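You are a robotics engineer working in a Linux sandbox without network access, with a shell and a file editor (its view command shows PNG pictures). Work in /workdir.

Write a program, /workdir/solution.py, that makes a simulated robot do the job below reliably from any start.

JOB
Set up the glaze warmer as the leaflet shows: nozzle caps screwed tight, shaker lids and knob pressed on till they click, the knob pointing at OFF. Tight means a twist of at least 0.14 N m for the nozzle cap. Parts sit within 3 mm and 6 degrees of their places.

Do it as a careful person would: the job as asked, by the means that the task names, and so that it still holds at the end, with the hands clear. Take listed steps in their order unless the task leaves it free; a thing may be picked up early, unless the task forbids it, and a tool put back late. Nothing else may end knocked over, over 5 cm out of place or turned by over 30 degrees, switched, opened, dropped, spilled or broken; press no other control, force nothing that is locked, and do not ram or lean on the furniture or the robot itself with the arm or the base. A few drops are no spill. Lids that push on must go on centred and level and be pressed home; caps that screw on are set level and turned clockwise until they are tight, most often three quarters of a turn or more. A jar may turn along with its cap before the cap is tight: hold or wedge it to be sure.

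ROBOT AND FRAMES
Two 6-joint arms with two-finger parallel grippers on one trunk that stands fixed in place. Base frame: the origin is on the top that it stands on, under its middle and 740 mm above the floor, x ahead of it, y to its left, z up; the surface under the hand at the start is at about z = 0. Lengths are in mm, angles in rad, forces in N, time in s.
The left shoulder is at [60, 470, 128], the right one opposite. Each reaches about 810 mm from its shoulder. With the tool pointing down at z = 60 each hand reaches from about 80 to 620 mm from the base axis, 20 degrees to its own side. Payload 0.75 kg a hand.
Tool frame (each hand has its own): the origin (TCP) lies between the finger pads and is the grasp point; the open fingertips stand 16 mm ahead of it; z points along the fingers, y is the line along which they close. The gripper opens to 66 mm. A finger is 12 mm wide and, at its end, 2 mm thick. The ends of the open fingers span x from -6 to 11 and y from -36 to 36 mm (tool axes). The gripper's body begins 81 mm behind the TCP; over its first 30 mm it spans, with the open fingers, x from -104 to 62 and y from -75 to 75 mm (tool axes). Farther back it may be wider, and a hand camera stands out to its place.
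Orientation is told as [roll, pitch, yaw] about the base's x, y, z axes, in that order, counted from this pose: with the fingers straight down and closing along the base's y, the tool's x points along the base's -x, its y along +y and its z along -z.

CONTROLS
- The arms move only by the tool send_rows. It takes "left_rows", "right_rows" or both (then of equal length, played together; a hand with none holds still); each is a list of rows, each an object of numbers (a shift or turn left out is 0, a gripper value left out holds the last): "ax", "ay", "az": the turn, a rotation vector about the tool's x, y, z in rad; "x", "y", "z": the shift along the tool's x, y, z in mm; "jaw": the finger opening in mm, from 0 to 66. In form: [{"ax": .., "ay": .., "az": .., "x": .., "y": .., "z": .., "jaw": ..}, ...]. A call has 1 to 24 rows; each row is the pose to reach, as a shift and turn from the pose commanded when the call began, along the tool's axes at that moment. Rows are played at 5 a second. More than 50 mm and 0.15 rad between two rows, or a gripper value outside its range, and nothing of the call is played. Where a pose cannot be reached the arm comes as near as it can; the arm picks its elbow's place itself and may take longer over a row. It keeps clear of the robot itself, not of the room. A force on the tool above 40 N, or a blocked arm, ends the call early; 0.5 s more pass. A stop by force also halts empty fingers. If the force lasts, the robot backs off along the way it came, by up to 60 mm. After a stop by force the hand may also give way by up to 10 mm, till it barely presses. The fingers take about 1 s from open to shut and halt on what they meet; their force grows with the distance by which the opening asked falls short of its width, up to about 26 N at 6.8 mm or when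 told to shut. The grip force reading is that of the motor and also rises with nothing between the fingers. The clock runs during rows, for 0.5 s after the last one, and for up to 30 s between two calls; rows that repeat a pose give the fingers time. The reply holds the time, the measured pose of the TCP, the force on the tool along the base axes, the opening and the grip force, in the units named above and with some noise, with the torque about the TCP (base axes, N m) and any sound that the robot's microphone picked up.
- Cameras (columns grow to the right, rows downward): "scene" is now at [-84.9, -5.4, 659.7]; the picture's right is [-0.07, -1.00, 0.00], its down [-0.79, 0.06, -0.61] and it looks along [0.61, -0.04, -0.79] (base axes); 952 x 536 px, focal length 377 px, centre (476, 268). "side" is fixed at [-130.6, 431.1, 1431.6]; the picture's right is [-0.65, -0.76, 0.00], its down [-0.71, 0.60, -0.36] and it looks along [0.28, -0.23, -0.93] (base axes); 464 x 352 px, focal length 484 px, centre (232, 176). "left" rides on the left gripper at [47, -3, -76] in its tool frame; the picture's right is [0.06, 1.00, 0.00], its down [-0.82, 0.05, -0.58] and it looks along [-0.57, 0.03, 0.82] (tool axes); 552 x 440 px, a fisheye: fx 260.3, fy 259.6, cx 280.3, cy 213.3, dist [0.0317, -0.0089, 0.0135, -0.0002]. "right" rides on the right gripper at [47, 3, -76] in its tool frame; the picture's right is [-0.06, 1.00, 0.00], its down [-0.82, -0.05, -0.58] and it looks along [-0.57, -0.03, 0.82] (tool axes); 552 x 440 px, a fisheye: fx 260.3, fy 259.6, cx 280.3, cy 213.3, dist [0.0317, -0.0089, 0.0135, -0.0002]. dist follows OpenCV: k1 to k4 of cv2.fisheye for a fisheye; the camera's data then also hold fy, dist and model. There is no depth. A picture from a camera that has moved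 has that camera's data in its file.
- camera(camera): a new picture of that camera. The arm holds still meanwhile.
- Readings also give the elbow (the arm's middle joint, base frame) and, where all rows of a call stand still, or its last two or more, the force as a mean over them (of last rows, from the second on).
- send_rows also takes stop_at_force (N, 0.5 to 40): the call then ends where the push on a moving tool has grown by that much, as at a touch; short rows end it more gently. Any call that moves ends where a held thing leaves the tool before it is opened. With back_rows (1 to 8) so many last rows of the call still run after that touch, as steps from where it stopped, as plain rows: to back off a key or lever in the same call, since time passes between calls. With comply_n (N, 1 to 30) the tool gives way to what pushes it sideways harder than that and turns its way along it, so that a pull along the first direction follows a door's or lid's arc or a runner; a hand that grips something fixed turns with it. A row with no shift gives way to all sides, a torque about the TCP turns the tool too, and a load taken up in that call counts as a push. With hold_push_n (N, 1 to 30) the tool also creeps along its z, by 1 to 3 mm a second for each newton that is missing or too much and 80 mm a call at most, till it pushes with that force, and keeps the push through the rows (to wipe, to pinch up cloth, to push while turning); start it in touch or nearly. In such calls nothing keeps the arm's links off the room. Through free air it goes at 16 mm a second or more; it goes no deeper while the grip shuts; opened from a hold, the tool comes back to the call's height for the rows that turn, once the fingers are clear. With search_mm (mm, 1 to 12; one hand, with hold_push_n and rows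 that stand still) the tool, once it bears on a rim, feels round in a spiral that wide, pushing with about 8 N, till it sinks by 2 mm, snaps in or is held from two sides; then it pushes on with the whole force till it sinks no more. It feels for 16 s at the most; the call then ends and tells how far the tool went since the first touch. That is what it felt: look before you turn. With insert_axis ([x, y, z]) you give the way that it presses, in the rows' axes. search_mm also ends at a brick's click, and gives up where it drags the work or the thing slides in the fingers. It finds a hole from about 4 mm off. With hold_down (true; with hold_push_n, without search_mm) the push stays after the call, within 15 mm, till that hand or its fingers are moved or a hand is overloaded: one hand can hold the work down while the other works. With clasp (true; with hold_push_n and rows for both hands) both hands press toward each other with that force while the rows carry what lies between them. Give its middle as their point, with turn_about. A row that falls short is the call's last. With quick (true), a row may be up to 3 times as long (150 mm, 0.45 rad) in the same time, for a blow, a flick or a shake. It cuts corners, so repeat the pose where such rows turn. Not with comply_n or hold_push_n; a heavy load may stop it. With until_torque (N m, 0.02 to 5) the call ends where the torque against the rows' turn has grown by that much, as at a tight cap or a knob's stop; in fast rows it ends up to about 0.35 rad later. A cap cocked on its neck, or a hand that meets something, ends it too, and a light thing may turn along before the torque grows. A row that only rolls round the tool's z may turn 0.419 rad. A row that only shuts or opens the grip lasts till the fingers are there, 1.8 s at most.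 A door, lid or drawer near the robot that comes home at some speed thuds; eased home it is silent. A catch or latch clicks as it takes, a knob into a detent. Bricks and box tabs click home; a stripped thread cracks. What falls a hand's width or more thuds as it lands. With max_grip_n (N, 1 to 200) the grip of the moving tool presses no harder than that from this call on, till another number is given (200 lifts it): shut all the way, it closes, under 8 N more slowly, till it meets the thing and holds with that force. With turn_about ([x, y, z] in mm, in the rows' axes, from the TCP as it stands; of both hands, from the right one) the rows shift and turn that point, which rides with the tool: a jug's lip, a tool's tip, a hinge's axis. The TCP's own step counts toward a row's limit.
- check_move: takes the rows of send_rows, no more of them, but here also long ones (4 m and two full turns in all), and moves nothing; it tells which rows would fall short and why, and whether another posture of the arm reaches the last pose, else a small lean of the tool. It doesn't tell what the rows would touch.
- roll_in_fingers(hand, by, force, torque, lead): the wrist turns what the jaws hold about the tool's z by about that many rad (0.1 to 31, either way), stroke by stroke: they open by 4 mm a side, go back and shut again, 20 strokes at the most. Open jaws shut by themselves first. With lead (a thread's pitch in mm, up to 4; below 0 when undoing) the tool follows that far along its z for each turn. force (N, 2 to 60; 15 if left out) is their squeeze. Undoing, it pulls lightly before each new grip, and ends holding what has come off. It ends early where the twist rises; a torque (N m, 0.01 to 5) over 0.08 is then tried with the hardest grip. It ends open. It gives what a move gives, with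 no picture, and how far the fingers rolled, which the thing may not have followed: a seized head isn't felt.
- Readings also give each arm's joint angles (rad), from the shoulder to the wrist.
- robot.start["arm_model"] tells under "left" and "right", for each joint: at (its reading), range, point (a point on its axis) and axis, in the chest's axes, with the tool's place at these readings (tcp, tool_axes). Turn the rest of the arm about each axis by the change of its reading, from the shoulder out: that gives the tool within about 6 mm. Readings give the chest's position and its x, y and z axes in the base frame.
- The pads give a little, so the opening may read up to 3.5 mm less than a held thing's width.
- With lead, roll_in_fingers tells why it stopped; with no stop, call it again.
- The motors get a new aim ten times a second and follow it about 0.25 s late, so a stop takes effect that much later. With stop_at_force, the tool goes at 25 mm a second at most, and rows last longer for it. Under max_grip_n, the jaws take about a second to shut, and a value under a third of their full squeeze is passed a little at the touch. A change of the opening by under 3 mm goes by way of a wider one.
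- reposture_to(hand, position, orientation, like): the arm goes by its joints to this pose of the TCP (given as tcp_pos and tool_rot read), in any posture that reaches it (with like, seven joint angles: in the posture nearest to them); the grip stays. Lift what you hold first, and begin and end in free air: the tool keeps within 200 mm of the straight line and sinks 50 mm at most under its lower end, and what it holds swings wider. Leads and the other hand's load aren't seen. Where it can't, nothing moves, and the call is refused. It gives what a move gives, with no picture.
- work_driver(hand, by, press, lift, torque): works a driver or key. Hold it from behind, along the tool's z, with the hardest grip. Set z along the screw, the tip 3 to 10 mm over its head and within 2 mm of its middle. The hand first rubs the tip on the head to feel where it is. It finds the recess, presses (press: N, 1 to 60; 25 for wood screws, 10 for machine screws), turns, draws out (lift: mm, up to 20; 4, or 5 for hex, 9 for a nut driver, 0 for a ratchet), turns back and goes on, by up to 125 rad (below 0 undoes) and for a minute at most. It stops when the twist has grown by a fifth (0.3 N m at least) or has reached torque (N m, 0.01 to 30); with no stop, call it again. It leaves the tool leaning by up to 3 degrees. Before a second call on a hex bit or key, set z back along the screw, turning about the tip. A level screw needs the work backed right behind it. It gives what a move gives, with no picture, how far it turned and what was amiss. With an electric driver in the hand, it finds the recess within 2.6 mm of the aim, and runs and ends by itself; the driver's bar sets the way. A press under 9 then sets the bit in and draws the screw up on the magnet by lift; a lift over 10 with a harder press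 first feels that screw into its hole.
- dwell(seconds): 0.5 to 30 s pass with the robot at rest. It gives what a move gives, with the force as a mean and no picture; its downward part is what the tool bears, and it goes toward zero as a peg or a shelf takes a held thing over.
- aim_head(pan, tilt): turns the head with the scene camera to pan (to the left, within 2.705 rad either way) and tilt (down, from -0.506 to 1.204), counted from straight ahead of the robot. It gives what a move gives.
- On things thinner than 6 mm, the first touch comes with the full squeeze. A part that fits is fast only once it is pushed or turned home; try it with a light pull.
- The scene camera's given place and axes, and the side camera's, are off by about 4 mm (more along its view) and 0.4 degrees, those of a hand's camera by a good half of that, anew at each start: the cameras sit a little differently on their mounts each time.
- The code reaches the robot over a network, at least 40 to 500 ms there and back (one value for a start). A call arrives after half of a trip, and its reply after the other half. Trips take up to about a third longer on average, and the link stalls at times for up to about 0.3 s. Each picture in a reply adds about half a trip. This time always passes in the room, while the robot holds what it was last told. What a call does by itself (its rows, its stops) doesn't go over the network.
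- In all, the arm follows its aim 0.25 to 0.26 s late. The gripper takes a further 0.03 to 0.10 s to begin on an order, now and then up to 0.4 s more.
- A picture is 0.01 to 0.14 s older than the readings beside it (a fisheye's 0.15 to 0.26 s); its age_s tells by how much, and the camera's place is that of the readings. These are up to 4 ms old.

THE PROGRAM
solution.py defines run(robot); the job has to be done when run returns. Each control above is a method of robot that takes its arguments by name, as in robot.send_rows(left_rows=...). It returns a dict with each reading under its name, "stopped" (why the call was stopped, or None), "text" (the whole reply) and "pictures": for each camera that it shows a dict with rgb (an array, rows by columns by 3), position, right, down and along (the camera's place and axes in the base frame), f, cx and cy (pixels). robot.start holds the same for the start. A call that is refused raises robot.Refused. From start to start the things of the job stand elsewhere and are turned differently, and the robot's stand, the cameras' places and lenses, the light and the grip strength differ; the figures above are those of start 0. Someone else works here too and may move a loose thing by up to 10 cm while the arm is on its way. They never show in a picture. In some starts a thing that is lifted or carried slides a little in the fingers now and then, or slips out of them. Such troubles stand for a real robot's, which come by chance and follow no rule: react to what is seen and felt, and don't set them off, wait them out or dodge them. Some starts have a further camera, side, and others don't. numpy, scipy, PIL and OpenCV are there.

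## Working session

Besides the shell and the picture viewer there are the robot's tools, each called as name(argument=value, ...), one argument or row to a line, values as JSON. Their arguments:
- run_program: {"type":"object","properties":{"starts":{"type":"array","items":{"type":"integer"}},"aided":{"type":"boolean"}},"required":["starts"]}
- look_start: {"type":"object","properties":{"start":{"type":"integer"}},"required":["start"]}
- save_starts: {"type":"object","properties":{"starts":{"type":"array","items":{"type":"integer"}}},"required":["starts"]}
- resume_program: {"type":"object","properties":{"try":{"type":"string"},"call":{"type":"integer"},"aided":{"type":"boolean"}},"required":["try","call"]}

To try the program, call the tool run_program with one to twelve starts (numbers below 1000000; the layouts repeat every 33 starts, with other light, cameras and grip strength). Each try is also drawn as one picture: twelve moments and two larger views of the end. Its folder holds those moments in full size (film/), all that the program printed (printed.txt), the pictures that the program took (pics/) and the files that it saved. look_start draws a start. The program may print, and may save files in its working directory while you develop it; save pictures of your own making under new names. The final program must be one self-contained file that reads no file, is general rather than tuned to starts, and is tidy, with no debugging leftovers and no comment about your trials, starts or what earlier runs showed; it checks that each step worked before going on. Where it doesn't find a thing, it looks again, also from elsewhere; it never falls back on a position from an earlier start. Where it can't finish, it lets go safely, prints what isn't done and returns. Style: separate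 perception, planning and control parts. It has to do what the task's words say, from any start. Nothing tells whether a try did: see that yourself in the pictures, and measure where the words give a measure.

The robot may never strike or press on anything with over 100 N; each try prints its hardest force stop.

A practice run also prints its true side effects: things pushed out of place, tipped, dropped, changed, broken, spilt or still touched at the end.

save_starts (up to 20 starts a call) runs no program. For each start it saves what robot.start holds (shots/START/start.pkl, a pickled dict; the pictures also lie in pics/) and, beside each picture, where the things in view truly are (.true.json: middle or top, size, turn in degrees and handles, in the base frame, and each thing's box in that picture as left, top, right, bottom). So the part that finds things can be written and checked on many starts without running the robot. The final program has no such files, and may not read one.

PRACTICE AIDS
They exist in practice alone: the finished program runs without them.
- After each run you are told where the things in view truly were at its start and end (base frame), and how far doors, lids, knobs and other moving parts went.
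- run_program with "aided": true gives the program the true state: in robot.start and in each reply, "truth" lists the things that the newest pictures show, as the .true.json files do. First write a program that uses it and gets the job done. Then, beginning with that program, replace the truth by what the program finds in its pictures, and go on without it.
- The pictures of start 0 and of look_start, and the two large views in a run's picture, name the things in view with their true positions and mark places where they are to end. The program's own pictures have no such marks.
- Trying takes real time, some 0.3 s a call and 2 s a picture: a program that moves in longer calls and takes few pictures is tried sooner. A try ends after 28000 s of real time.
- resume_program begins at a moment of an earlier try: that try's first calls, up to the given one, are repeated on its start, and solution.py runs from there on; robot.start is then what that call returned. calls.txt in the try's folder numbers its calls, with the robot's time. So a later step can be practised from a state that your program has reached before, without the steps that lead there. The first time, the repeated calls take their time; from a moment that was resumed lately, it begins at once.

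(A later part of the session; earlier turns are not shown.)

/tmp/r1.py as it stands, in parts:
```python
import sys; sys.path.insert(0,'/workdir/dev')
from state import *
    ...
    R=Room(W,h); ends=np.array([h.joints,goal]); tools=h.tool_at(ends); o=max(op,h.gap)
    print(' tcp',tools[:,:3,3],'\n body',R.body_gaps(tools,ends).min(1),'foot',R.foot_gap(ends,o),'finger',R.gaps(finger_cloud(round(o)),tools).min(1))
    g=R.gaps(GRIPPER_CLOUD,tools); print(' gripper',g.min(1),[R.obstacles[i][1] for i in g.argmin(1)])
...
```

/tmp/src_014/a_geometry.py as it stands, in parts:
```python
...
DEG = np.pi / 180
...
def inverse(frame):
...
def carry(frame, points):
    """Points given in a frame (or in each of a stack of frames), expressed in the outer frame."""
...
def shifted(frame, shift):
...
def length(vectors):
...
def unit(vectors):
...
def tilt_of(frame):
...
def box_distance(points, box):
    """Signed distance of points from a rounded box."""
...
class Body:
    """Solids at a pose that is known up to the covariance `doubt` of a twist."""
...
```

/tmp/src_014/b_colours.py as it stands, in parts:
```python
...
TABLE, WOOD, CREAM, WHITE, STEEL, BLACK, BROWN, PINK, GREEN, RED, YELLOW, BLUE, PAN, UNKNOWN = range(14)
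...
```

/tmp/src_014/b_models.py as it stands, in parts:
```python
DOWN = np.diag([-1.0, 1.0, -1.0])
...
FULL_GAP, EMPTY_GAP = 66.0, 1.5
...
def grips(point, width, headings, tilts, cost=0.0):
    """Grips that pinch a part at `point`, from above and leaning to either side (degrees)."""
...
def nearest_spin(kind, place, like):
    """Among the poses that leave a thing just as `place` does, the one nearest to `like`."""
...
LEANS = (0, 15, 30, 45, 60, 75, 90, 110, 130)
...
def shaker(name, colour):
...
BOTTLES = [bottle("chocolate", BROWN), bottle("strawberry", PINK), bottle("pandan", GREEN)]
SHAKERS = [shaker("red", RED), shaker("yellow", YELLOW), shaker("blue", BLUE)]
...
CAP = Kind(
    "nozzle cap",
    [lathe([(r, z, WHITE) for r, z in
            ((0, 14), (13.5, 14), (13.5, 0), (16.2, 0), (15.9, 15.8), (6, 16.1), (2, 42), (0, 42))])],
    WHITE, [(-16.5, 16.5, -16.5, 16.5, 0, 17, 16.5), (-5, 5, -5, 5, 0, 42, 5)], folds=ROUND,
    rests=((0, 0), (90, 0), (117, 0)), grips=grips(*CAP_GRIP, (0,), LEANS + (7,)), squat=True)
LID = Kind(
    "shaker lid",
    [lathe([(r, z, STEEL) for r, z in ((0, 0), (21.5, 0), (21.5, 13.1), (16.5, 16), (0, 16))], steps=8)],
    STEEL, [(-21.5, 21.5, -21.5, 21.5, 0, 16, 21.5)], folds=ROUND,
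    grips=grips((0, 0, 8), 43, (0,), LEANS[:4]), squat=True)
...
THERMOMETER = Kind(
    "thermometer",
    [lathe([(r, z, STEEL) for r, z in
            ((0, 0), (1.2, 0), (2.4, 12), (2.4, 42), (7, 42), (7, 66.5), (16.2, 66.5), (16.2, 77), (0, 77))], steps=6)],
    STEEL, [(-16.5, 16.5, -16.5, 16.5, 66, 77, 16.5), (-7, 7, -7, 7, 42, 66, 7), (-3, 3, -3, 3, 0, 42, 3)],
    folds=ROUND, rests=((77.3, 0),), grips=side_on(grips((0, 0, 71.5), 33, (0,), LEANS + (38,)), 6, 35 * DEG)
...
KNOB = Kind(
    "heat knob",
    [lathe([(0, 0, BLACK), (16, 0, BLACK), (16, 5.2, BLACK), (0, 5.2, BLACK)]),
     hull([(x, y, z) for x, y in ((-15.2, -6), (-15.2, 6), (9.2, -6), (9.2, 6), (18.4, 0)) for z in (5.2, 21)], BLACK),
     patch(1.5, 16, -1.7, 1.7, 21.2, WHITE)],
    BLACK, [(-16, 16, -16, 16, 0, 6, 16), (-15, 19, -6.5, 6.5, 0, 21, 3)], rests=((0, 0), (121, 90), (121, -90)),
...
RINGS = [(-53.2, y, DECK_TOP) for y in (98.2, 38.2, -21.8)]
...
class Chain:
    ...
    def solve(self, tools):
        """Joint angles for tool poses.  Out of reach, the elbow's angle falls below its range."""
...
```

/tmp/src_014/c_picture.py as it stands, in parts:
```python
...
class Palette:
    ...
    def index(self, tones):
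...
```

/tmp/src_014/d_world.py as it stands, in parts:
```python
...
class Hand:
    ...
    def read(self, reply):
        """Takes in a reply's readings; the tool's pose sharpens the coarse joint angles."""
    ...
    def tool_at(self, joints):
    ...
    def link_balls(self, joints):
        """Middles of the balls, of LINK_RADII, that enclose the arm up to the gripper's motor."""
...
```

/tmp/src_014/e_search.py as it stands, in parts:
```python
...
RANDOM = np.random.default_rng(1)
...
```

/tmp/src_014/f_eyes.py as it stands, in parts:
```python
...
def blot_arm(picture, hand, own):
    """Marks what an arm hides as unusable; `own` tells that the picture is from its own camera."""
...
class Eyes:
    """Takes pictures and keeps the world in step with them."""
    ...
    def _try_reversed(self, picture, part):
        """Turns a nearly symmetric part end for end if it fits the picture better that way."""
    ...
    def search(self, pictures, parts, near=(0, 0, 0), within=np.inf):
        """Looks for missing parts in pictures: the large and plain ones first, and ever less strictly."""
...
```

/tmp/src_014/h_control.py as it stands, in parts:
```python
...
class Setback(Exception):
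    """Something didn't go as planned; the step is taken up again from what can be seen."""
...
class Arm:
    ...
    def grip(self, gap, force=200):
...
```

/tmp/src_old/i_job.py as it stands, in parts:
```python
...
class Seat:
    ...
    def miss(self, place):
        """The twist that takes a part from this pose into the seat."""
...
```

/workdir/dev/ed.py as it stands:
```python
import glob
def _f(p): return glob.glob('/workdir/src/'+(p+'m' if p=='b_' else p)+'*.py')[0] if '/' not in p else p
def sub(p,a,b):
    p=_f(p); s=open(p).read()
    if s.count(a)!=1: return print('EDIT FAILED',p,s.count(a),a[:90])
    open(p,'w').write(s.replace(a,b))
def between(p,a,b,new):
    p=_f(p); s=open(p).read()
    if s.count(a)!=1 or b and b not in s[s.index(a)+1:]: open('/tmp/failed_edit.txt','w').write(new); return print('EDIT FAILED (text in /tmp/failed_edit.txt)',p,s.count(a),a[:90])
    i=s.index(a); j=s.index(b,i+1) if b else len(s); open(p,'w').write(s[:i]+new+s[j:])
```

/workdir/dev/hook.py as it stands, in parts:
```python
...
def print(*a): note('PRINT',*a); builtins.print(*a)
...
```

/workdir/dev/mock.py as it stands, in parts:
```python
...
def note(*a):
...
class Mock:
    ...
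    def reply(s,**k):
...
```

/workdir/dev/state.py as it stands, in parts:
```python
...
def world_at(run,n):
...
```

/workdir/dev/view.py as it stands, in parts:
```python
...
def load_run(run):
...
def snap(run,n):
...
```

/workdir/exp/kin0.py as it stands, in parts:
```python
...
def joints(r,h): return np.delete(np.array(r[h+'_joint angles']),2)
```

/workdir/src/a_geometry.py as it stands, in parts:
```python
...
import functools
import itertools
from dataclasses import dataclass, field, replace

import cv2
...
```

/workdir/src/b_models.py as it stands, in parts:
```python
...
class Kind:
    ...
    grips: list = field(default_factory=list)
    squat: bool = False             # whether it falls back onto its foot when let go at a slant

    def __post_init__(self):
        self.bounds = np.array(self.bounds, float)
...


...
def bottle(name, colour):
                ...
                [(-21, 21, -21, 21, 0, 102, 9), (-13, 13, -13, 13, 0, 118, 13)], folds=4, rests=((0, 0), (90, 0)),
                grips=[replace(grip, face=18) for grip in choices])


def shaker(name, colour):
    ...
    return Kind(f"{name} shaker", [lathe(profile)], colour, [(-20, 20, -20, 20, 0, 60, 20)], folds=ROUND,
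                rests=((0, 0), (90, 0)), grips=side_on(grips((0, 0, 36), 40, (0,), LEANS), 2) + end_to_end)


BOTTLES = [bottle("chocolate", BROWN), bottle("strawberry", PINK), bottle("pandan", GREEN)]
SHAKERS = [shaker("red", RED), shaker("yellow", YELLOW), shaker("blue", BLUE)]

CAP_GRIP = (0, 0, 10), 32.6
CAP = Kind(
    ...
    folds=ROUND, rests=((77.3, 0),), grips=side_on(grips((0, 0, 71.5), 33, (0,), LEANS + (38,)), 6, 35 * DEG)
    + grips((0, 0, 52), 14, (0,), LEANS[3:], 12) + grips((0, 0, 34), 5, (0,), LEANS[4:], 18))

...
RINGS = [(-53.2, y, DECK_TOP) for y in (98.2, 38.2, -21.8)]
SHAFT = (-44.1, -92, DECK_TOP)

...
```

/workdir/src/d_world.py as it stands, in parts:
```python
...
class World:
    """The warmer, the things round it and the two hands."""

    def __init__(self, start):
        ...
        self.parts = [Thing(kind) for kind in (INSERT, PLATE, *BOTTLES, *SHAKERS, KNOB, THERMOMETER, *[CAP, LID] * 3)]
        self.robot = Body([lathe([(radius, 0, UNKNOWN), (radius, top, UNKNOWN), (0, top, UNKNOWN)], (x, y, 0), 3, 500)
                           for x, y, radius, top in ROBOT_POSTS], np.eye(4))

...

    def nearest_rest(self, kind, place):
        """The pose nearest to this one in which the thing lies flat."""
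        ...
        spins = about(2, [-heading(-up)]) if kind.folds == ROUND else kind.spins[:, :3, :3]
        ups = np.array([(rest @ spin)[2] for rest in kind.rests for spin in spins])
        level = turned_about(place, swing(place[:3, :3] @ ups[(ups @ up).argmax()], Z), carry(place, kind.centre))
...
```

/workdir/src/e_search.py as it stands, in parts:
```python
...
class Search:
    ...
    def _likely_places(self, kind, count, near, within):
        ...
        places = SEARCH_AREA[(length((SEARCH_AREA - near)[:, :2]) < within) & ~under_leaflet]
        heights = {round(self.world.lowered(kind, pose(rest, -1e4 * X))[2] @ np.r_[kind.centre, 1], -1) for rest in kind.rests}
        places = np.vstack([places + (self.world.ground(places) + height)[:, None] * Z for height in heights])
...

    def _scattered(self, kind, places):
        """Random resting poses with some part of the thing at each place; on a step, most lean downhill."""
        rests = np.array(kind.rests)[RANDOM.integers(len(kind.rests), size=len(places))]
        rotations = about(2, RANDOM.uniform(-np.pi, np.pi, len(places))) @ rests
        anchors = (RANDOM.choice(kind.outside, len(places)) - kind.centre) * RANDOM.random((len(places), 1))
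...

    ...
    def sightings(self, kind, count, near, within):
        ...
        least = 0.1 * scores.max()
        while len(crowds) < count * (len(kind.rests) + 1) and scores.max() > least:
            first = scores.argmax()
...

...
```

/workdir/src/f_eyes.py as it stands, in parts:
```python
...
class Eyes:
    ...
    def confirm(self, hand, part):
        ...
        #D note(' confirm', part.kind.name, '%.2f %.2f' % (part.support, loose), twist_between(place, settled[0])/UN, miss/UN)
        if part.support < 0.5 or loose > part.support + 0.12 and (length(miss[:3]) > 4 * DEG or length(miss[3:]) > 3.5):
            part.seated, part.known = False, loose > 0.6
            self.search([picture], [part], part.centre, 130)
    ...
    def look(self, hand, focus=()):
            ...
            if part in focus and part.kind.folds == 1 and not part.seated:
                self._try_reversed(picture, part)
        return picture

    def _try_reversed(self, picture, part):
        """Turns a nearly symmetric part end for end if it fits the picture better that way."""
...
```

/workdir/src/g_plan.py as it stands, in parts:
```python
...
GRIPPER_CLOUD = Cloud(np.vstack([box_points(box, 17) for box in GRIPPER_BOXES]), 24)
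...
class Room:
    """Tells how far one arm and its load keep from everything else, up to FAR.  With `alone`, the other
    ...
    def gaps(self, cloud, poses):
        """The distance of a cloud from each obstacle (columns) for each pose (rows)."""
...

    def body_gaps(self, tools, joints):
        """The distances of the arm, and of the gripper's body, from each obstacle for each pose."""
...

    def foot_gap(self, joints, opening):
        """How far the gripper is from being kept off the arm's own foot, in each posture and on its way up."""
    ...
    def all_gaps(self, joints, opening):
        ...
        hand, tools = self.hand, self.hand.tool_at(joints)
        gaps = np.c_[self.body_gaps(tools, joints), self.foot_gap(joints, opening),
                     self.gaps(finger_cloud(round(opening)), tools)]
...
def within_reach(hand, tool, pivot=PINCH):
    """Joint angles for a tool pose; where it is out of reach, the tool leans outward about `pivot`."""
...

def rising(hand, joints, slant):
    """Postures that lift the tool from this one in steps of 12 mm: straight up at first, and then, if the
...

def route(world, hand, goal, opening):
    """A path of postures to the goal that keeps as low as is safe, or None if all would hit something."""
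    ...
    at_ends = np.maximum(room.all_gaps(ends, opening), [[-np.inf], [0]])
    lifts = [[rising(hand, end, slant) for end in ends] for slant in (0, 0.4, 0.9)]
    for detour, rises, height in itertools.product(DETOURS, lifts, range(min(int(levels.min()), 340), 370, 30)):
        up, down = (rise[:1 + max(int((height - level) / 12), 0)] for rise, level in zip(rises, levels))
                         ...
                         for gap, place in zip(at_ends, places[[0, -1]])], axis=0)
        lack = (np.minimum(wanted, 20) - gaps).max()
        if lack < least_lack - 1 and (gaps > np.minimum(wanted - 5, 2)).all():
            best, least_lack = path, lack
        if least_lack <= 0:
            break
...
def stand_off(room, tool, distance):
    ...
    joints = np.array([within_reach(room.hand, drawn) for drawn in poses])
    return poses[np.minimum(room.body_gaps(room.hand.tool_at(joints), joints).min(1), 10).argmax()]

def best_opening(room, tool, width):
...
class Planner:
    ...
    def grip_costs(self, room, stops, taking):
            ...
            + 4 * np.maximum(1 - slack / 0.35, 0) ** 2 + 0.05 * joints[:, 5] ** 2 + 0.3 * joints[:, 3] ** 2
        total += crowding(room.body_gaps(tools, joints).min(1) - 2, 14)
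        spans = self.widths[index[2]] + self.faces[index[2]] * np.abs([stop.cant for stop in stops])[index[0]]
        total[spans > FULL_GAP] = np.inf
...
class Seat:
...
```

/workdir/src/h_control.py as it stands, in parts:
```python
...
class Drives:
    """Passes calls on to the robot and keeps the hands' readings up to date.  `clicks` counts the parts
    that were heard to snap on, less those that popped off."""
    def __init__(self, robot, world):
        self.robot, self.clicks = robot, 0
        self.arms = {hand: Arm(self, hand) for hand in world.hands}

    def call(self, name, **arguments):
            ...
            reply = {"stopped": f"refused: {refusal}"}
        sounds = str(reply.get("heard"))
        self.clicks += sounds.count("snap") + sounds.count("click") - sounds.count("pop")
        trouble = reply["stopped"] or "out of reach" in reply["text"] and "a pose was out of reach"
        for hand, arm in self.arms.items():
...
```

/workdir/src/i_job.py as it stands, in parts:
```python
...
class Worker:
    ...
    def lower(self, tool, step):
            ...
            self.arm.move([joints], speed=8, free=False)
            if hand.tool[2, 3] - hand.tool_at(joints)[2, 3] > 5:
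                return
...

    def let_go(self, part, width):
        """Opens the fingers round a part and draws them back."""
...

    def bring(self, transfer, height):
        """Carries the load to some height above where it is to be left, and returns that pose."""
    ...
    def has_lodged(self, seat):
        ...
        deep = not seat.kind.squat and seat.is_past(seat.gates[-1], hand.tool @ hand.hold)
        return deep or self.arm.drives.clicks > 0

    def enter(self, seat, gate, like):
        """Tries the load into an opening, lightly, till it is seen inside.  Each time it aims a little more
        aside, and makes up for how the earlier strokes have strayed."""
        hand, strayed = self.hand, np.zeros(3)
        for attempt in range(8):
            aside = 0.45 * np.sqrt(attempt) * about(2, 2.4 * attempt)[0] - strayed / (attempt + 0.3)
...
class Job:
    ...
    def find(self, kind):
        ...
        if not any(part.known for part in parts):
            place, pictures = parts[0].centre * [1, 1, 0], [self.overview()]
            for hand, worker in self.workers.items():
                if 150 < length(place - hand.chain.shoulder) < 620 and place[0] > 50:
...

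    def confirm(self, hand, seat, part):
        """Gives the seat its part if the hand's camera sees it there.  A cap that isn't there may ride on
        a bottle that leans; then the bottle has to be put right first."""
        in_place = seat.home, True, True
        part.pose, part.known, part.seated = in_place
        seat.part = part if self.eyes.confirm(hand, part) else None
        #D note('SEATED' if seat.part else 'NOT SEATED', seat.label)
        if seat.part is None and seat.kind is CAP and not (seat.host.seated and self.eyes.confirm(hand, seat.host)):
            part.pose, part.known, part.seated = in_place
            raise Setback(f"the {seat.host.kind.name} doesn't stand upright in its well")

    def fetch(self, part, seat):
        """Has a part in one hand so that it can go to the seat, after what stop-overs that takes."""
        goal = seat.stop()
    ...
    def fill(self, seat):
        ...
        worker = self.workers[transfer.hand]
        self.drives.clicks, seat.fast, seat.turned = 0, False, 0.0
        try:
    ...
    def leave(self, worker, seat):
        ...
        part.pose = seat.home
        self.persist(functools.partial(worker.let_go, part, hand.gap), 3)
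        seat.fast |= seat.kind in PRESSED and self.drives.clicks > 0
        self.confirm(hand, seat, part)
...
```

```bash
cd /workdir; export OMP_NUM_THREADS=1; cat > /tmp/e2.py <<'E'
import sys; sys.path.insert(0,'/workdir/dev')
from ed import *
between('g_','    def body_gaps(self','    def foot_gap','''    def link_gaps(self, joints):
        """The distance of the arm from each obstacle but its own foot, for each posture."""
        balls = self.hand.link_balls(joints)
        return np.transpose([(box_distance(carry(inverse(frame), balls), box) - self.hand.LINK_RADII).min(1)
                             for frame, box in self.obstacles[:-self.own_foot]])

    def body_gap(self, tools, joints):
        """The least distance of the gripper's body and of the arm, for each pose."""
        return np.c_[self.link_gaps(joints), self.gaps(GRIPPER_CLOUD, tools)].min(1)

''')
sub('g_','''np.c_[self.body_gaps(tools, joints), self.foot_gap(joints, opening),''','''np.c_[self.link_gaps(joints), self.gaps(GRIPPER_CLOUD, tools), self.foot_gap(joints, opening),''')
sub('g_','room.body_gaps(room.hand.tool_at(joints), joints).min(1), 10','room.body_gap(room.hand.tool_at(joints), joints), 10')
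sub('g_','''        total += crowding(room.body_gaps(tools, joints).min(1) - 2, 14)
''','''        drawn_back = room.link_gaps(hand.chain.solve(tools @ pose(position=-30 * Z))).min(1)
        total += crowding(np.minimum(room.body_gap(tools, joints) - 2, drawn_back + 8), 14)
''')
between('g_','def rising(','def route(','''def rising(hand, joints, slant, plumb):
    """Postures that lift the tool from this one in steps of 12 mm: straight up by `plumb`, and then, if the
    arm is folded, at a slant away from its shoulder."""
    tool = hand.tool_at(joints)
    outward = slant * (joints[2] > 1.8) * unit((tool[:3, 3] - hand.chain.shoulder) * [1, 1, 0])
    path = np.array([within_reach(hand, shifted(tool, height * Z + max(height - plumb, 0) * outward))
                     for height in np.arange(0, max(350 - tool[2, 3], 1), 12)])
    path[:, 5] = np.clip(np.unwrap(path[:, 5]) - path[0, 5] + joints[5], hand.chain.LOW[5], hand.chain.HIGH[5])
    return np.r_[[joints], path[1:]]


def ways_up(room, joints):
    """Three ways of lifting the tool; those that keep the elbow off the walls come first."""
    ways = [rising(room.hand, joints, *shape) for shape in ((0, 0), (0.4, 24), (0.9, 24), (1.1, 0))]
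    return sorted(ways, key=lambda way: -min(room.link_gaps(way).min(), 10))[:3]


''')
sub('g_','''    lifts = [[rising(hand, end, slant) for end in ends] for slant in (0, 0.4, 0.9)]
''','''    lifts = zip(*(ways_up(room, end) for end in ends))
''')
E
python3 /tmp/e2.py; python3 dev/make.py dev; sed -i 's/R.body_gaps(tools,ends).min(1)/R.body_gap(tools,ends)/' /tmp/r1.py; head -15 /tmp/r1.py > /tmp/r2.py; time python3 /tmp/r2.py; cat dev/plans.py | head -30
```

```text
2863 lines
111 [113.11 230.33  21.26] gap 63.4 op 64.0 spare 0.0 standoff 32.49999943269051
 joints [ 0.99 -0.34  2.59  0.39  0.77  1.54] [ 1.77  0.32  1.98 -0.39  1.51 -0.39]
 tcp [[137.44 256.2   55.16]
 [ 84.08 199.57  49.53]] 
 body [-0.75  8.79] foot [ 49.27 122.13] finger [11.07 11.33]
 gripper [25.    8.79] [array([-2000.,  2000., -2000.,  2000.,  -500.,     0.,     0.]), (-90, 0, -45, 45, 0, 720, 45)]
 route (array([-1.,  0.,  2.,  3.,  5.,  7.,  9., 12., 14., 19., 25., 25., 25., 25., 25., 25., 21., 20., 19., 18., 19., 21., 24., 25., 25., 25., 18.,  9.,  9.,  9.,  9.,  9.]), array([ 55.,  61.,  67.,  73.,  79.,  85.,  91.,  97., 103., 100.,  97.,  94.,  91.,  89.,  87.,  86.,  85.,  84.,  84.,  84.,  84.,  85.,  86.,  88.,  90.,  92.,  95.,  98.,  86.,  74.,  62.,  50.]))
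 col 1 72 [-2000.  2000.   617.  2000.     0.  2000.     0.] [324.52 -22.89  -0.  ]
167 [113.57 240.59  20.97] gap 64.6 op 64.0 spare 0.0 standoff 32.50000241547093
 joints [ 1.35 -0.36  2.55 -0.08  0.82  2.19] [ 1.79  0.3   2.03 -0.4   1.5  -0.39]
 tcp [[125.46 256.99  59.33]
 [ 84.06 210.22  49.17]] 
 body [-18.22  16.71] foot [ 51.66 110.74] finger [13.79 11.82]
 gripper [25.   16.71] [array([-2000.,  2000., -2000.,  2000.,  -500.,     0.,     0.]), (-90, 0, -45, 45, 0, 720, 45)]
 route (array([-18., -16., -13., -10.,  -7.,  -4.,  -1.,   3.,   6.,  12.,  19.,  25.,  25.,  25.,  25.,  25.,  25.,  25.,  24.,  23.,  22.,  22.,  23.,  25.,  25.,  25.,  25.,  25.,  17.,  17.,  17.,  17.,
        12.]), array([ 59.,  65.,  71.,  77.,  83.,  89.,  95., 101., 107., 105., 103., 101.,  99.,  97.,  96.,  95.,  94.,  93.,  93.,  92.,  92.,  92.,  92.,  93.,  93.,  94.,  95.,  96.,  97.,  85.,  73.,  61.,
        49.]))
 col 1 72 [-2000.  2000.   617.  2000.     0.  2000.     0.] [324.52 -22.89  -0.  ]
"""first transfer for each seat in each cached world: python3 dev/plans.py layouts.."""
import sys; ks=sys.argv[1:]; sys.argv=sys.argv[:1]
exec(open('/workdir/dev/mock.py').read())
for k in ks:
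    cache=pickle.load(open(f'/workdir/dev/worlds/{k}.pkl','rb')); R=Mock(pickle.load(open(f'/workdir/shots/{k}/start.pkl','rb'))); J=Job(R); W=J.world
    for h in W.hands: h.joints=PARKED
    J.eyes.overview(); J.eyes.search()
    for s in J.seats:
        p=J.find(s.kind); r=min(length((p.centre-h.chain.shoulder)[:2]) for h in W.hands)
        if length(p.centre)>60:
            t=Planner(W,p).transfer(g:=s.stop())
            if t is None: print(k,s.label,'NONE',p.centre,'r %.0f'%r,flush=True)
            elif r<172 or t.cost>13:
                T=p.pose@t.grip.pose; print(k,s.label,'r %.0f'%r,'cost %.1f'%t.cost,'final' if t.stop is g else 'via','w %.0f foot %.0f'%(t.grip.width,Room(W,t.hand).foot_gap(t.hand.joints_for(T),min(t.grip.width+9,66))),'lean %.0f ytilt %.0f'%(180-tilt_of(T)/DEG,np.arcsin(T[2,1])/DEG),flush=True)
        p.pose=s.pose; p.seated=True
real	0m17.156s
user	0m16.087s
sys	0m0.191s
```

```bash
cd /workdir; export OMP_NUM_THREADS=1; python3 dev/hosts.py 013 014 | cut -c1-200 | tail -32; python3 dev/confirms.py 013 014 | tail -40 | cut -c1-200
```

```text
1 [0.2  0.84] [0.18 0.01]
2 [-0.26  0.72] [-0.22 -0.27]
lid est when in [-0.04 -0.1 ] [0.63 1.14]
('013_start35', 1, 0, -2.6, -1.8) true [0.2 0.8] top [0.35 0.21] foot [ 0.63 -0.34] lid est [0.47 1.54] lid true [0.2 2.8]
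('013_start35', 2, 0, -1.8, -1.2) true [-0.8  0.8] top [-0.62  0.3 ] foot [-0.37 -0.31] lid est [-0.79  2.07] lid true [-0.8  2.8]
('013_start36', 1, 0, -5.7, 0.9) true [1.2 0.8] top [0.56 0.05] foot [ 0.09 -0.46] lid est [2.52 4.09] lid true [3.2 5.8]
('013_start47', 0, 0, -2.5, -1.1) true [1.2 0.8] top [0.34 0.29] foot [ 0.68 -0.69] lid est [-0.27  1.23] lid true [0.2 1.8]
('013_start60', 1, 0, -5.2, -0.9) true [ 1.2 -0.2] top [0.44 0.3 ] foot [ 0.88 -0.44] lid est [0.57 0.79] lid true [1.2 1.8]
('013_start62', 0, 0, -3.3, -1.3) true [1.2 0.8] top [0.4  0.14] foot [ 0.6  -0.87] lid est [1.16 1.76] lid true [1.2 2.8]
('013_start62', 1, 0, -7.5, -1.2) true [0.2 0.8] top [0.54 0.28] foot [ 0.46 -0.81] lid est [1.02 1.18] lid true [1.2 1.8]
('013_start64', 0, 0, -3.1, -0.6) true [-0.8 -1.2] top [-0.85 -0.9 ] foot [-0.55 -1.18] lid est [-1.21  0.98] lid true [-0.8  1.8]
('013_start64', 1, 0, -7.7, -0.6) true [0.2 0.8] top [0.14 0.24] foot [ 0.28 -0.54] lid est [0.56 1.98] lid true [1.2 2.8]
('014_start67', 0, 0, -6.3, -0.5) true [ 0.2 -0.2] top [-0.62  0.42] foot [-0.37 -1.1 ] lid est [-0.48  0.88] lid true [0.2 1.8]
('014_start73', 2, 0, -2.4, -0.3) true [ 0.2 -1.2] top [-0.8   0.31] foot [-0.36  0.88] lid est [-0.09  1.52] lid true [0.2 1.8]
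('014_start73', 2, 0, 0.8, 1.6) true [0.2 0.8] top [-2.08  5.58] foot [-0.99  4.31] lid est [-1.7   5.71] lid true [-1.8  5.8]
('014_start73', 2, 0, 0.1, 0.8) true [0.2 0.8] top [0.07 5.82] foot [0.54 4.29] lid est [0.75 6.56] lid true [1.2 6.8]
('014_start73', 2, 0, -3.0, -0.5) true [0.2 0.8] top [1.72 5.93] foot [1.23 5.05] lid est [1.59 7.56] lid true [2.2 8.8]
('014_start73', 2, 0, -3.2, -1.8) true [1.2 0.8] top [0.33 1.33] foot [0.42 0.79] lid est [0.91 1.3 ] lid true [1.2 1.8]
('014_start73', 2, 0, 3.6, 4.5) true [ 1.2 -0.2] top [-3.37 11.28] foot [-2.01  7.09] lid est [-2.58  9.43] lid true [-1.8  9.8]
('014_start73', 2, 0, 0.2, 1.2) true [-0.8 -0.2] top [-3.75 14.73] foot [-2.17  8.9 ] lid est [ 1.14 14.59] lid true [ 3.2 18.8]
('014_start76', 0, 0, -2.2, -2.1) true [1.2 0.8] top [0.79 0.03] foot [ 0.96 -0.38] lid est [0.39 0.18] lid true [0.2 0.8]
('014_start76', 0, 0, 0.9, 1.4) true [0.2 0.8] top [5.55 3.38] foot [3.47 1.03] lid est [4.76 3.61] lid true [5.2 4.8]
('014_start76', 0, 0, 1.0, 1.6) true [0.2 0.8] top [-0.74  8.13] foot [-0.28  4.06] lid est [-0.36  8.61] lid true [0.2 9.8]
('014_start77', 0, 0, -7.0, -2.0) true [-0.8  1.8] top [-0.3  -0.09] foot [-0.13 -1.36] lid est [-0.23  0.33] lid true [0.2 3.8]
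('014_start84', 0, 0, 0.9, 1.1) true [1.2 0.8] top [0.53 0.21] foot [ 0.4  -0.89] lid est [1.32 1.72] lid true [1.2 2.8]
('014_start93', 0, 0, -2.2, -1.7) true [-0.8  1.8] top [-0.36 -0.69] foot [-0.18 -1.39] lid est [-1.03 -0.76] lid true [-0.8  2.8]
aim off nominal 0.0 13 0.85
aim off nominal 0.4 38 0.71
aim off nominal 0.8 16 0.81
aim off nominal 1.2 3 0.67
aim off nominal 1.6 1 1.0
aim off nominal 2.4 7 0.0
014_start66 301 nozzle cap 0.61 0.74 snug 6.5 loose 7.8 deg 6.3 mm true [ 51.0 -45.0 167.0] tilt 7 yaw
014_start66 302 pandan bottle 0.75 0.84 snug 2.0 loose 7.6 deg 8.3 mm true [ 42.0 -45.0  99.0] tilt 7 yaw
014_start66 304 nozzle cap 0.64 0.74 snug 3.5 loose 7.3 deg 2.3 mm true [ 51.0 -45.0 167.0] tilt 7 yaw
014_start66 461 thermometer 0.84 0.87 snug 1.1 loose 6.5 deg 8.3 mm true [ 42.0 -88.0  87.0] tilt 0 yaw
014_start66 469 nozzle cap 0.66 0.71 snug 1.1 loose 5.4 deg 0.8 mm true [ 50.0 -45.0 167.0] tilt 6 yaw
014_start67 314 nozzle cap 0.64 0.76 snug 2.5 loose 0.3 deg 6.3 mm true [ 44.0 -47.0 165.0] tilt 0 yaw
014_start67 317 nozzle cap 0.68 0.71 snug 2.1 loose 0.4 deg 3.8 mm true [ 44.0 -47.0 165.0] tilt 0 yaw
014_start67 485 thermometer 0.83 0.91 snug 0.8 loose 6.6 deg 8.5 mm true [ 42.0 -89.0  87.0] tilt 0 yaw
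014_start72 101 thermometer 0.7 0.74 snug 1.9 loose 2.3 deg 5.0 mm true [ 42.0 -89.0  87.0] tilt 0 yaw
014_start72 180 strawberry bottle 0.84 0.9 snug 1.8 loose 0.2 deg 4.1 mm true [42.0 15.0 97.0] tilt 0 yaw
014_start72 329 nozzle cap 0.33 0.43 snug 0.0 loose 6.2 deg 14.7 mm true [ 51.0  75.0 167.0] tilt 7 yaw
014_start72 330 chocolate bottle 0.48 0.5 snug 2.6 loose 14.6 deg 38.2 mm true [43.0 75.0 99.0] tilt 7 yaw
014_start72 332 chocolate bottle 0.73 0.9 snug 2.8 loose 7.2 deg 7.0 mm true [43.0 75.0 99.0] tilt 7 yaw
014_start72 562 thermometer 0.8 0.87 snug 1.5 loose 6.7 deg 9.4 mm true [ 40.0 -89.0  87.0] tilt 0 yaw
014_start73 703 blue shaker 0.24 0.36 snug 0.0 loose 7.2 deg 19.3 mm true [-53.0  39.0  75.0] tilt 2 yaw
014_start74 454 thermometer 0.84 0.87 snug 2.7 loose 5.9 deg 5.9 mm true [ 42.0 -89.0  87.0] tilt 0 yaw
014_start76 342 nozzle cap 0.65 0.76 snug 1.1 loose 6.2 deg 4.5 mm true [ 45.0  76.0 165.0] tilt 0 yaw
014_start76 424 yellow shaker 0.68 0.72 snug 0.6 loose 4.2 deg 3.6 mm true [-53.0  38.0  74.0] tilt 0 yaw
014_start76 445 blue shaker 0.51 0.65 snug 0.8 loose 5.1 deg 5.3 mm true [-52.0 -21.0  74.0] tilt 0 yaw
014_start76 448 blue shaker 0.43 0.56 snug 0.9 loose 17.6 deg 19.1 mm true [-52.0 -21.0  74.0] tilt 0 yaw
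014_start93 170 thermometer 0.72 0.75 snug 2.6 loose 3.1 deg 5.8 mm true [ 39.0 -85.0  87.0] tilt 0 yaw
014_start94 144 strawberry bottle 0.81 0.86 snug 1.2 loose 0.1 deg 3.7 mm true [43.0 15.0 97.0] tilt 0 yaw
014_start94 165 pandan bottle 0.77 0.85 snug 1.5 loose 0.4 deg 4.2 mm true [ 43.0 -45.0  97.0] tilt 0 yaw
014_start94 311 nozzle cap 0.78 0.82 snug 0.3 loose 7.1 deg 2.8 mm true [ 43.0  15.0 165.0] tilt 0 yaw
014_start94 510 thermometer 0.9 0.94 snug 2.8 loose 5.3 deg 8.3 mm true [ 40.0 -89.0  87.0] tilt 0 yaw
```

```bash
cd /workdir; export OMP_NUM_THREADS=1; python3 dev/pecks.py 013 014 | cut -c1-220 | tail -30; grep -h " mv " runs/014_*/notes.txt | grep free | grep -o "F[0-9]*$" | tr -d F | sort -n | awk '{a[NR]=$1} END{print "free F pct",a[int(NR*.5)],a[int(NR*.9)],a[int(NR*.99)],a[int(NR*.999)],a[NR]}'; grep -h " mv " runs/014_*/notes.txt | grep touch | grep -o "F[0-9]*$" | tr -d F | sort -n | awk '{a[NR]=$1} END{print "touch F pct",a[int(NR*.5)],a[int(NR*.9)],a[int(NR*.99)],a[int(NR*.999)],a[NR]}'
```

```text
('bottle', '0') 41 {1: 40, 2: 1}
('bottle', '15') 23 {1: 21, 2: 2}
('bottle', '30') 6 {1: 4, 3: 2}
('bottle', '45') 2 {1: 2}
('cap', '0') 17 {1: 17}
('cap', '15') 21 {1: 21}
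('cap', '30') 23 {1: 21, 2: 2}
('cap', '7') 11 {1: 11}
('insert', '0') 16 {1: 13, 2: 2, 4: 1}
('insert', '12') 8 {1: 8}
('knob', '0') 15 {1: 13, 2: 2}
('knob', '15') 8 {1: 3, 2: 2, 3: 1, 5: 1, 9: 1}
('lid', '0') 30 {1: 27, 3: 1, 21: 1, 47: 1}
('lid', '15') 26 {1: 19, 2: 7}
('lid', '16') 1 {1: 1}
('lid', '30') 14 {1: 9, 2: 3, 3: 1, 4: 1}
('lid', '40') 1 {4: 1}
('plate', '0') 22 {1: 1, 2: 21}
('plate', '12') 2 {2: 2}
('shaker', '0') 28 {1: 21, 2: 6, 3: 1}
('shaker', '15') 26 {1: 23, 2: 2, 5: 1}
('shaker', '30') 11 {1: 10, 5: 1}
('shaker', '45') 7 {1: 5, 2: 1, 3: 1}
('thermometer', '30') 2 {1: 1, 2: 1}
('thermometer', '38') 13 {1: 12, 2: 1}
('thermometer', '45') 2 {1: 2}
('thermometer', '60') 6 {1: 6}
free F pct 8 28 35 36 36
touch F pct 14 27 32 34 38
```

```bash
cd /workdir; export OMP_NUM_THREADS=1; cat > /tmp/e3.py <<'E'
import sys; sys.path.insert(0,'/workdir/dev')
from ed import *
# route fallback
between('g_','        lack = (np.minimum(wanted, 20) - gaps).max()','        if least_lack <= 0','''        brush = max((np.minimum(wanted - 5, 2) - gaps).max(), 0)
        lack = (np.minimum(wanted, 20) - gaps).max() + 20 * brush
        if lack < least_lack - 1 and brush < 5:
            best, least_lack = path, lack
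''')
# shaker
sub('d_','''    def nearest_rest(self, kind, place):''','''    def rests(self, kind):
        """The ways in which such a thing may lie.  One that has gone astray may have landed on its head."""
        return kind.rests + [DOWN] * (kind.flat_topped and kind in self.astray)

    def confine(self, shaker):
        """Keeps a seated shaker upright and within the play of its ring."""
        ring = self.warmer.pose @ pose(position=RINGS[SHAKERS.index(shaker.kind)])
        offset = carry(shaker.pose, SHAKER_MOUTH) - carry(ring, SHAKER_MOUTH)
        shaker.pose = shifted(nearest_spin(shaker.kind, ring, shaker.pose), offset / max(length(offset) / RING_PLAY, 1))

    def nearest_rest(self, kind, place):''')
sub('d_','for rest in kind.rests for spin','for rest in self.rests(kind) for spin')
sub('d_','''        self.robot = Body(''','''        self.astray = set()
        self.robot = Body(''')
sub('d_','''"""The warmer, the things round it and the two hands."""''','''"""The warmer, the things round it and the two hands.  The kinds that are `astray` have been lost before."""''')
sub('e_','for rest in kind.rests}','for rest in self.world.rests(kind)}')
sub('e_','''        rests = np.array(kind.rests)[RANDOM.integers(len(kind.rests), size=len(places))]
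''','''        rests = RANDOM.choice(self.world.rests(kind), len(places))
''')
sub('e_','(len(kind.rests) + 1)','(len(self.world.rests(kind)) + 1)')
sub('b_','''when let go at a slant
''','''when let go at a slant
    flat_topped: bool = False       # whether it can stand on its head
''')
sub('b_','grips=[replace(grip, face=18) for grip in choices])','grips=[replace(grip, face=18) for grip in choices], flat_topped=True)')
sub('b_','LEANS), 2) + end_to_end)','LEANS), 2) + end_to_end, flat_topped=True)')
sub('b_','grips((0, 0, 34), 5, (0,), LEANS[4:], 18))','grips((0, 0, 34), 5, (0,), LEANS[4:], 18), flat_topped=True)')
sub('b_','''SHAFT = (''','''RING_PLAY = 1.1
SHAFT = (''')
sub('b_','''shaker("blue", BLUE)]
''','''shaker("blue", BLUE)]
SHAKER_MOUTH = 60 * Z
''')
sub('f_','''                self._try_reversed(picture, part)
''','''                self._try_reversed(picture, part)
            if part.seated and part.kind in SHAKERS:
                self.world.confine(part)
''')
sub('f_','''        if part.support < 0.5 or loose > part.support + 0.12 and (length(miss[:3]) > 4 * DEG or length(miss[3:]) > 3.5):
''','''        leans, astray = length(miss[:3]) > 4 * DEG, length(miss[3:]) > 3.5
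        margin = 0.05 if leans and part.kind in BOTTLES else 0.12
        if part.support < 0.5 or loose > part.support + margin and (leans or astray):
''')
sub('i_','''            place, pictures = parts[0].centre * [1, 1, 0], [self.overview()]
''','''            self.world.astray.add(kind)
            place, pictures = parts[0].centre * [1, 1, 0], [self.overview()]
''')
# clicks
between('h_','''    """Passes calls on to the robot''','''        self.arms = {''','''    """Passes calls on to the robot and keeps the hands' readings up to date.  `clicked` tells that a part
    was heard to snap on, and not to pop off again since."""

    def __init__(self, robot, world):
        self.robot, self.clicked = robot, False
''')
between('h_','        sounds = str(','        trouble = reply','''        for sound in re.findall("snap|click|pop", str(reply.get("heard"))):
            self.clicked = sound != "pop"
''')
sub('a_','import itertools\n','import itertools\nimport re\n')
s=open('src/i_job.py').read().replace('drives.clicks > 0','drives.clicked').replace('self.drives.clicks, seat.fast, seat.turned = 0,','self.drives.clicked, seat.fast, seat.turned = False,').replace('drives.clicks','drives.clicked'); open('src/i_job.py','w').write(s)
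# knob
between('i_','    def let_go(','    def bring(','''    def let_go(self, part, width, widest=FULL_GAP):
        """Opens the fingers round a part and draws them back."""
        room = Room(self.world, self.hand, without=[part])
        self.arm.grip(min(best_opening(room, self.hand.tool, width), max(widest, width + 9)))
        self.hand.load = None
        self.slide(stand_off(room, self.hand.tool, 55), speed=20)

''')
sub('i_','''        self.persist(functools.partial(worker.let_go, part, hand.gap), 3)
''','''        # The fingertips have to stay on the knob's skirt: if they slid past its rim, they might pull it off.
        self.persist(functools.partial(worker.let_go, part, hand.gap, 26 if seat.kind is KNOB else FULL_GAP), 3)
''')
sub('i_','hand.tool_at(joints)[2, 3] > 5:','hand.tool_at(joints)[2, 3] > min(0.65 * step, 5):')
sub('i_','''        aside, and makes up for how the earlier strokes have strayed."""
        hand, strayed = self.hand, np.zeros(3)
''','''        aside, and makes up for how the earlier strokes have strayed; a lid tends to stray outward."""
        hand = self.hand
        strayed = 0.15 * (seat.kind is LID) * unit((seat.pose[:3, 3] - hand.chain.shoulder) * [1, 1, 0])
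''')
between('i_','    def confirm(self, hand, seat','    def fetch(','''    def confirm(self, hand, seat, part):
        """Gives the seat its part if the hand's camera sees it there.  A tight cap sits as well as its
        bottle does, and a missing one may ride on a bottle that leans and has to be put right first."""
        part.pose, part.known, part.seated = in_place = seat.home, True, True
        tight = seat.kind is CAP and seat.fast
        seat.part = part if tight or self.eyes.confirm(hand, part) else None
        #D note('SEATED' if seat.part else 'NOT SEATED', seat.label)
        doubtful = tight or seat.kind is CAP and seat.part is None
        if doubtful and not (seat.host.seated and self.eyes.confirm(hand, seat.host)):
            seat.part, (part.pose, part.known, part.seated) = None, in_place
            raise Setback(f"the {seat.host.kind.name} doesn't stand upright in its well")

''')
E
python3 /tmp/e3.py; cat > dev/exp.py <<'E'
def wanted(seat): return True
E
python3 dev/make.py dev; grep -n "clicks" src/*.py dev/*.py; cat dev/mock.py | head -70 | cut -c1-200; grep -n -E "PRINT|MISSED|thud|PLAN therm" runs/014_start76/notes.txt | head -20 | cut -c1-170
```

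```text
2874 lines
src/i_job.py:205:        """Presses the load on, ever harder, till it clicks.  The push is kept, lest the hand pull it off."""
"""kinematic dry run of the job on cached worlds: python3 dev/mock.py layout.. (V=1 for all notes)"""
import glob,sys,pickle,time,os,traceback
exec(compile(''.join(open(f).read() for f in sorted(glob.glob('/workdir/src/*.py'))).replace('#D ',''),'/workdir/solution.py','exec'))
np.set_printoptions(precision=1,suppress=True,linewidth=250,floatmode='fixed'); UN=np.r_[DEG,DEG,DEG,1,1,1]
class DEV: last=None
def wanted(s): return True
def note(*a):
    if os.environ.get('V') or a[0]=='PLAN' and (os.environ.get('P') or not isinstance(a[3],str) or float(a[4].split()[1])>6) or a[0]==' route' and float(a[2].split()[1])<-3 and os.environ.get('P'): pr
class Mock:
    class Refused(Exception): pass
    def __init__(s,start):
        s.start=start; s.W=World(start); s.q={h.name:h.joints for h in s.W.hands}; s.c=dict(s.q); s.gap={'left':66,'right':66}; s.t=0; s.n=0; s.pics=0; s.turn=0; s.F=Friction()
    def reply(s,**k):
        r={'stopped':None,'text':'',**k}; s.n+=1; s.t+=.75
        for h in s.W.hands:
            n=h.name; T=h.chain.forward(s.q[n]); r.update({n+'_tcp_pos':T[:3,3],n+'_tool_rot':Rotation.from_matrix(T[:3,:3]@DOWN).as_euler('xyz'),n+'_joint angles':np.insert(s.q[n],2,0),n+'_finger_gap
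        DEV.last=r; return r
    def aim_head(s,**k): return s.reply()
    def reposture_to(s,hand,like,**k): s.c[hand]=np.delete(like,2); return s.reply()
    def send_rows(s,**k):
        for h in s.W.hands:
            n=h.name; rows=k.get(n+'_rows',[]); T=h.chain.forward(s.c[n]); assert len(rows)<=24
            for r in rows:
                s.t+=.2; c=h.chain.solve(T@pose(turn(np.array([r['ax'],r['ay'],r['az']])),(r['x'],r['y'],r['z'])))
                if abs(c-s.c[n]).max()>.45: print('JUMP',c*10,s.c[n]*10)
                load=J.world.hands[n=='right'].load
                if any(f.name=='binds' for f in traceback.extract_stack()): s.turn+=abs(c-s.c[n])[5]
                s.c[n]=c; s.q[n]=np.clip(s.q[n],c-s.F.lead(c,1),c-s.F.lead(c,-1))
                if 'jaw' in r: s.gap[n]=r['jaw'] or s.width-1
                if any(f.name=='mount' for f in traceback.extract_stack()): s.turn=0
        return s.reply(**({'heard':'snap'} if any(f.name=='press' for f in traceback.extract_stack()) else {}))
_sz=Worker.seize
def seize(s,part,grip,*a,**k): R.width=grip.width; return _sz(s,part,grip,*a,**k)
Worker.seize=seize
def look(s,hand,focus=()):
    R.pics+=1; R.t+=1
    for p in s.world.parts: p.support=.9
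    return 1
def overview(s):
    W=s.world
    if not W.warmer.known:
        W.warmer.pose,W.leaflet.pose,ps=cache; W.warmer.known=W.leaflet.known=True
    return 1
def search(s,*a):
    for p,q in zip(s.world.parts,cache[2]):
        if not p.known: p.pose,p.known=q,True
def confirm(s,hand,part): return look(s,hand)
Eyes.look,Eyes.overview,Eyes.search,Eyes.confirm=look,overview,search,confirm
for k in sys.argv[1:]:
    cache=pickle.load(open(f'/workdir/dev/worlds/{k}.pkl','rb')); R=Mock(pickle.load(open(f'/workdir/shots/{k}/start.pkl','rb'))); J=Job(R); t=time.time(); print('==',k); J.run(); print('views',[sum(v
import resource; print('peak MB',resource.getrusage(resource.RUSAGE_SELF).ru_maxrss//1024)
150:69 163 PLAN thermometer right [ 510.0 -517.6    1.2] cost 8.5 lean 13 13 [384.7 -88.3  21.7]
165:77 191 TEXT send_rows heard: thud
166:77 191 PRINT stopped in row 11 (right hand): the held thing left the tool; the commanded pose is now the measured one
174:84 206 PLAN thermometer right final cost 9.0 lean 22 60 [353.8 -64.3  21.6]
179:86 222    MISSED thermometer lost [353.8 -64.3  21.6] focus
181:86 222 PRINT the thermometer isn't where it was
189:92 240 PLAN thermometer right [ 510.0 -517.6    1.2] cost 11.0 lean 20 13 [369.4 -72.7  21.6]
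194:94 255    MISSED thermometer lost [369.4 -72.7  21.6] focus
196:94 255 PRINT the thermometer isn't where it was
204:100 273 PLAN thermometer right [ 510.0 -517.6    1.2] cost 12.4 lean 20 13 [366.5 -70.0  21.6]
209:102 288    MISSED thermometer lost [366.5 -70.0  21.6] focus
211:102 288 PRINT the thermometer isn't where it was
219:108 306 PLAN thermometer right [ 510.0 -517.6    1.2] cost 15.0 lean 20 13 [367.4 -70.7  21.5]
224:110 327    MISSED thermometer lost [367.4 -70.7  21.5] focus
226:110 327 PRINT the thermometer isn't where it was
234:116 345 PLAN thermometer right [ 510.0 -517.6    1.2] cost 14.9 lean 20 13 [366.9 -70.4  21.6]
239:118 364    MISSED thermometer lost [366.9 -70.4  21.6] focus
241:118 364 PRINT the thermometer isn't where it was
249:124 382 PLAN thermometer right [ 510.0 -517.6    1.2] cost 16.0 lean 20 13 [366.5 -70.2  21.6]
254:126 402    MISSED thermometer lost [366.5 -70.2  21.6] focus
```

```bash
cd /workdir; export OMP_NUM_THREADS=1; cat dev/surv.py | cut -c1-250; cat > /tmp/u1.py <<'E'
import sys; sys.path.insert(0,'/workdir/dev')
from state import *
d,log,sn,files=load_run('014_76'); print([(n,sn[n]['cam']) for n in sn if 76<n<102])
for last in (84,92,100):
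  ns=[n for n in sn if last-7<n<=last]
  W,h,p=world_at('014_76',ns[-1]); part=W.parts[9]; W.astray.add(THERMOMETER); part.known=False
  pics=[]
  for n in ns:
    W2,h2,p=world_at('014_76',n) if sn[n]['cam']!='scene' else (None,None,snap('014_76',n)[0])
    if h2: blot_arm(p,h2,True)
    pics.append(p)
  Eyes(None,W).search(pics,[part],part.centre*[1,1,0],250); print(ns,part.known,part.centre,tilt_of(part.pose)/DEG,part.support)
  seat=[s for s in seats_of(W) if s.kind is part.kind][0]
  t=Planner(W,part).transfer(g:=seat.stop())
  print(t and (t.cost,t.hand.name,t.grip.width,180-tilt_of(part.pose@t.grip.pose)/DEG,180-tilt_of(t.release)/DEG,t.stop is g))
E
python3 /tmp/u1.py
```

```text
"""python3 dev/surv.py RUN... : replays the first survey"""
from view import *
from truth import things
import os
def replay(run):
    cache=f'/tmp/surv_{run}.pkl'
    d,log,sn,files=load_run(run); W=World(log[0][2]); box={}; E=Eyes(lambda n,**k:box['r'],W); pics=[]; k=0
    last=int([l for l in open(d+'/notes.txt') if ' found ' in l][0].split()[0])
    for i,(n,a,r) in enumerate(log[1:last+1],1):
        if 'left_tcp_pos' in r:
            for h in W.hands: h.read(r)
        if not r['pictures']: continue
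        k+=1
        if n!='camera' or (a['camera']!='scene' and i not in sn): continue
        c=a['camera']; box['r']={'pictures':{c:{**r['pictures'][c],'rgb':cv2.imread(files[k-1])[...,::-1].copy()}}}
        pics.append(E.overview() if c=='scene' else E.look(W.hands[c=='right']))
    tr=things(int(run.split('_')[1])%33); pl=[t for t in tr if t['name']=='well plate'][0]['centre']; OFF=pose(np.eye(3),(pl[0]-45,pl[1]-285,0))@inverse(W.warmer.pose)
    return W,E,pics,tr,OFF
if __name__=='__main__':
    osg=Search.sightings
    def sg(s,kind,*a):
        r=osg(s,kind,*a); o=''
        for x in r:
            v=versus(Thing(kind,OFF@x.thing.pose),tr); e=abs(v[0]).max() if v else 99
            o+=' | %s %d %.1f %.2f'%('OK' if e<5 else '~%d'%e if length(v[0][:3])<25 else 'x',x.score,x.suits,x.support)+(' @%d,%d'%tuple(x.thing.centre[:2]))
        if kind in (THERMOMETER,CAP) and os.environ.get('V'): print('  ',kind.name[:8],o)
        return r
    Search.sightings=sg; rows=[]
    for run in sys.argv[1:]:
        W,E,pics,tr,OFF=replay(run); t0=time.time(); E.search(pics,W.parts); print(run,'t %.0f'%(time.time()-t0),' '.join('%s%.2f'%(p.kind.name[:3],p.support) for p in W.parts))
        for p in W.parts:
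            v=versus(Thing(p.kind,OFF@p.pose),tr)
            if not p.known: print('   MISSING',p.kind.name)
            elif v is None or abs(v[0]).max()>5: print('   ',p.kind.name,v and v[0])
        ims=[]
        for t in tr:
            if t['name']=='dial thermometer':
                c=carry(inverse(OFF),t['centre'])
                for p in pics:
                    u=p.project(c)
                    if np.all((u>0)&(u<p.size)): s=100/(55*p.scale_at(c)); ims.append(cv2.warpAffine(draw(p,W.standing(),3),np.float32([[s/3,0,100-s*u[0]],[0,s/3,100-s*u[1]]]),(200,200)))
        rows.append(np.hstack((ims+[np.zeros((200,200,3),'u1')]*6)[:6]))
    cv2.imwrite('/workdir/v/a.png',np.vstack(rows))
[(83, 'right'), (86, 'right'), (91, 'right'), (94, 'right'), (99, 'right')]
[83] True [350.25 -94.03  50.52] 179.9818642405122 0.830778950484179
(np.float64(37.40167143449051), 'left', np.float64(5.0), 50.00906968570189, 52.7, False)
[86, 91] True [350.13 -93.36  50.46] 179.8946856392472 0.6903145452121076
(np.float64(28.15015784506289), 'right', np.float64(14.0), 49.947403800092445, 52.7, False)
[94, 99] True [350.22 -92.96  50.49] 179.87810414944056 0.6851479243109467
(np.float64(27.799243357066462), 'right', np.float64(14.0), 49.91386112001544, 52.7, False)
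```

```bash
cd /workdir; export OMP_NUM_THREADS=1; ls dev/worlds | tr '\n' ' '; L=($(ls dev/worlds | sed 's/.pkl//' | sort -n)); n=${#L[@]}; (python3 dev/mock.py ${L[@]:0:$((n/2))} > /tmp/m1.txt 2>&1 &) ; timeout 570 python3 dev/mock.py ${L[@]:$((n/2))} > /tmp/m2.txt 2>&1; cat /tmp/m1.txt /tmp/m2.txt | grep -v PLAN | cut -c1-160
```

```text
0.pkl 1.pkl 10.pkl 11.pkl 12.pkl 13.pkl 14.pkl 15.pkl 16.pkl 17.pkl 18.pkl 19.pkl 2.pkl 22.pkl 23.pkl 25.pkl 26.pkl 27.pkl 28.pkl 29.pkl 3.pkl 31.pkl 5.pkl 6.pkl 7.pkl 9.pkl 
```

```bash
cd /workdir; ps aux | grep mock | head -3; cat /tmp/m1.txt | head; free -m
```

```text
agent    17548  0.0  0.0   4320  2620 ?        S    00:34   0:00 grep mock
               total        used        free      shared  buff/cache   available
Mem:            3984         505        3204          13         514        3479
Swap:              0           0           0
```

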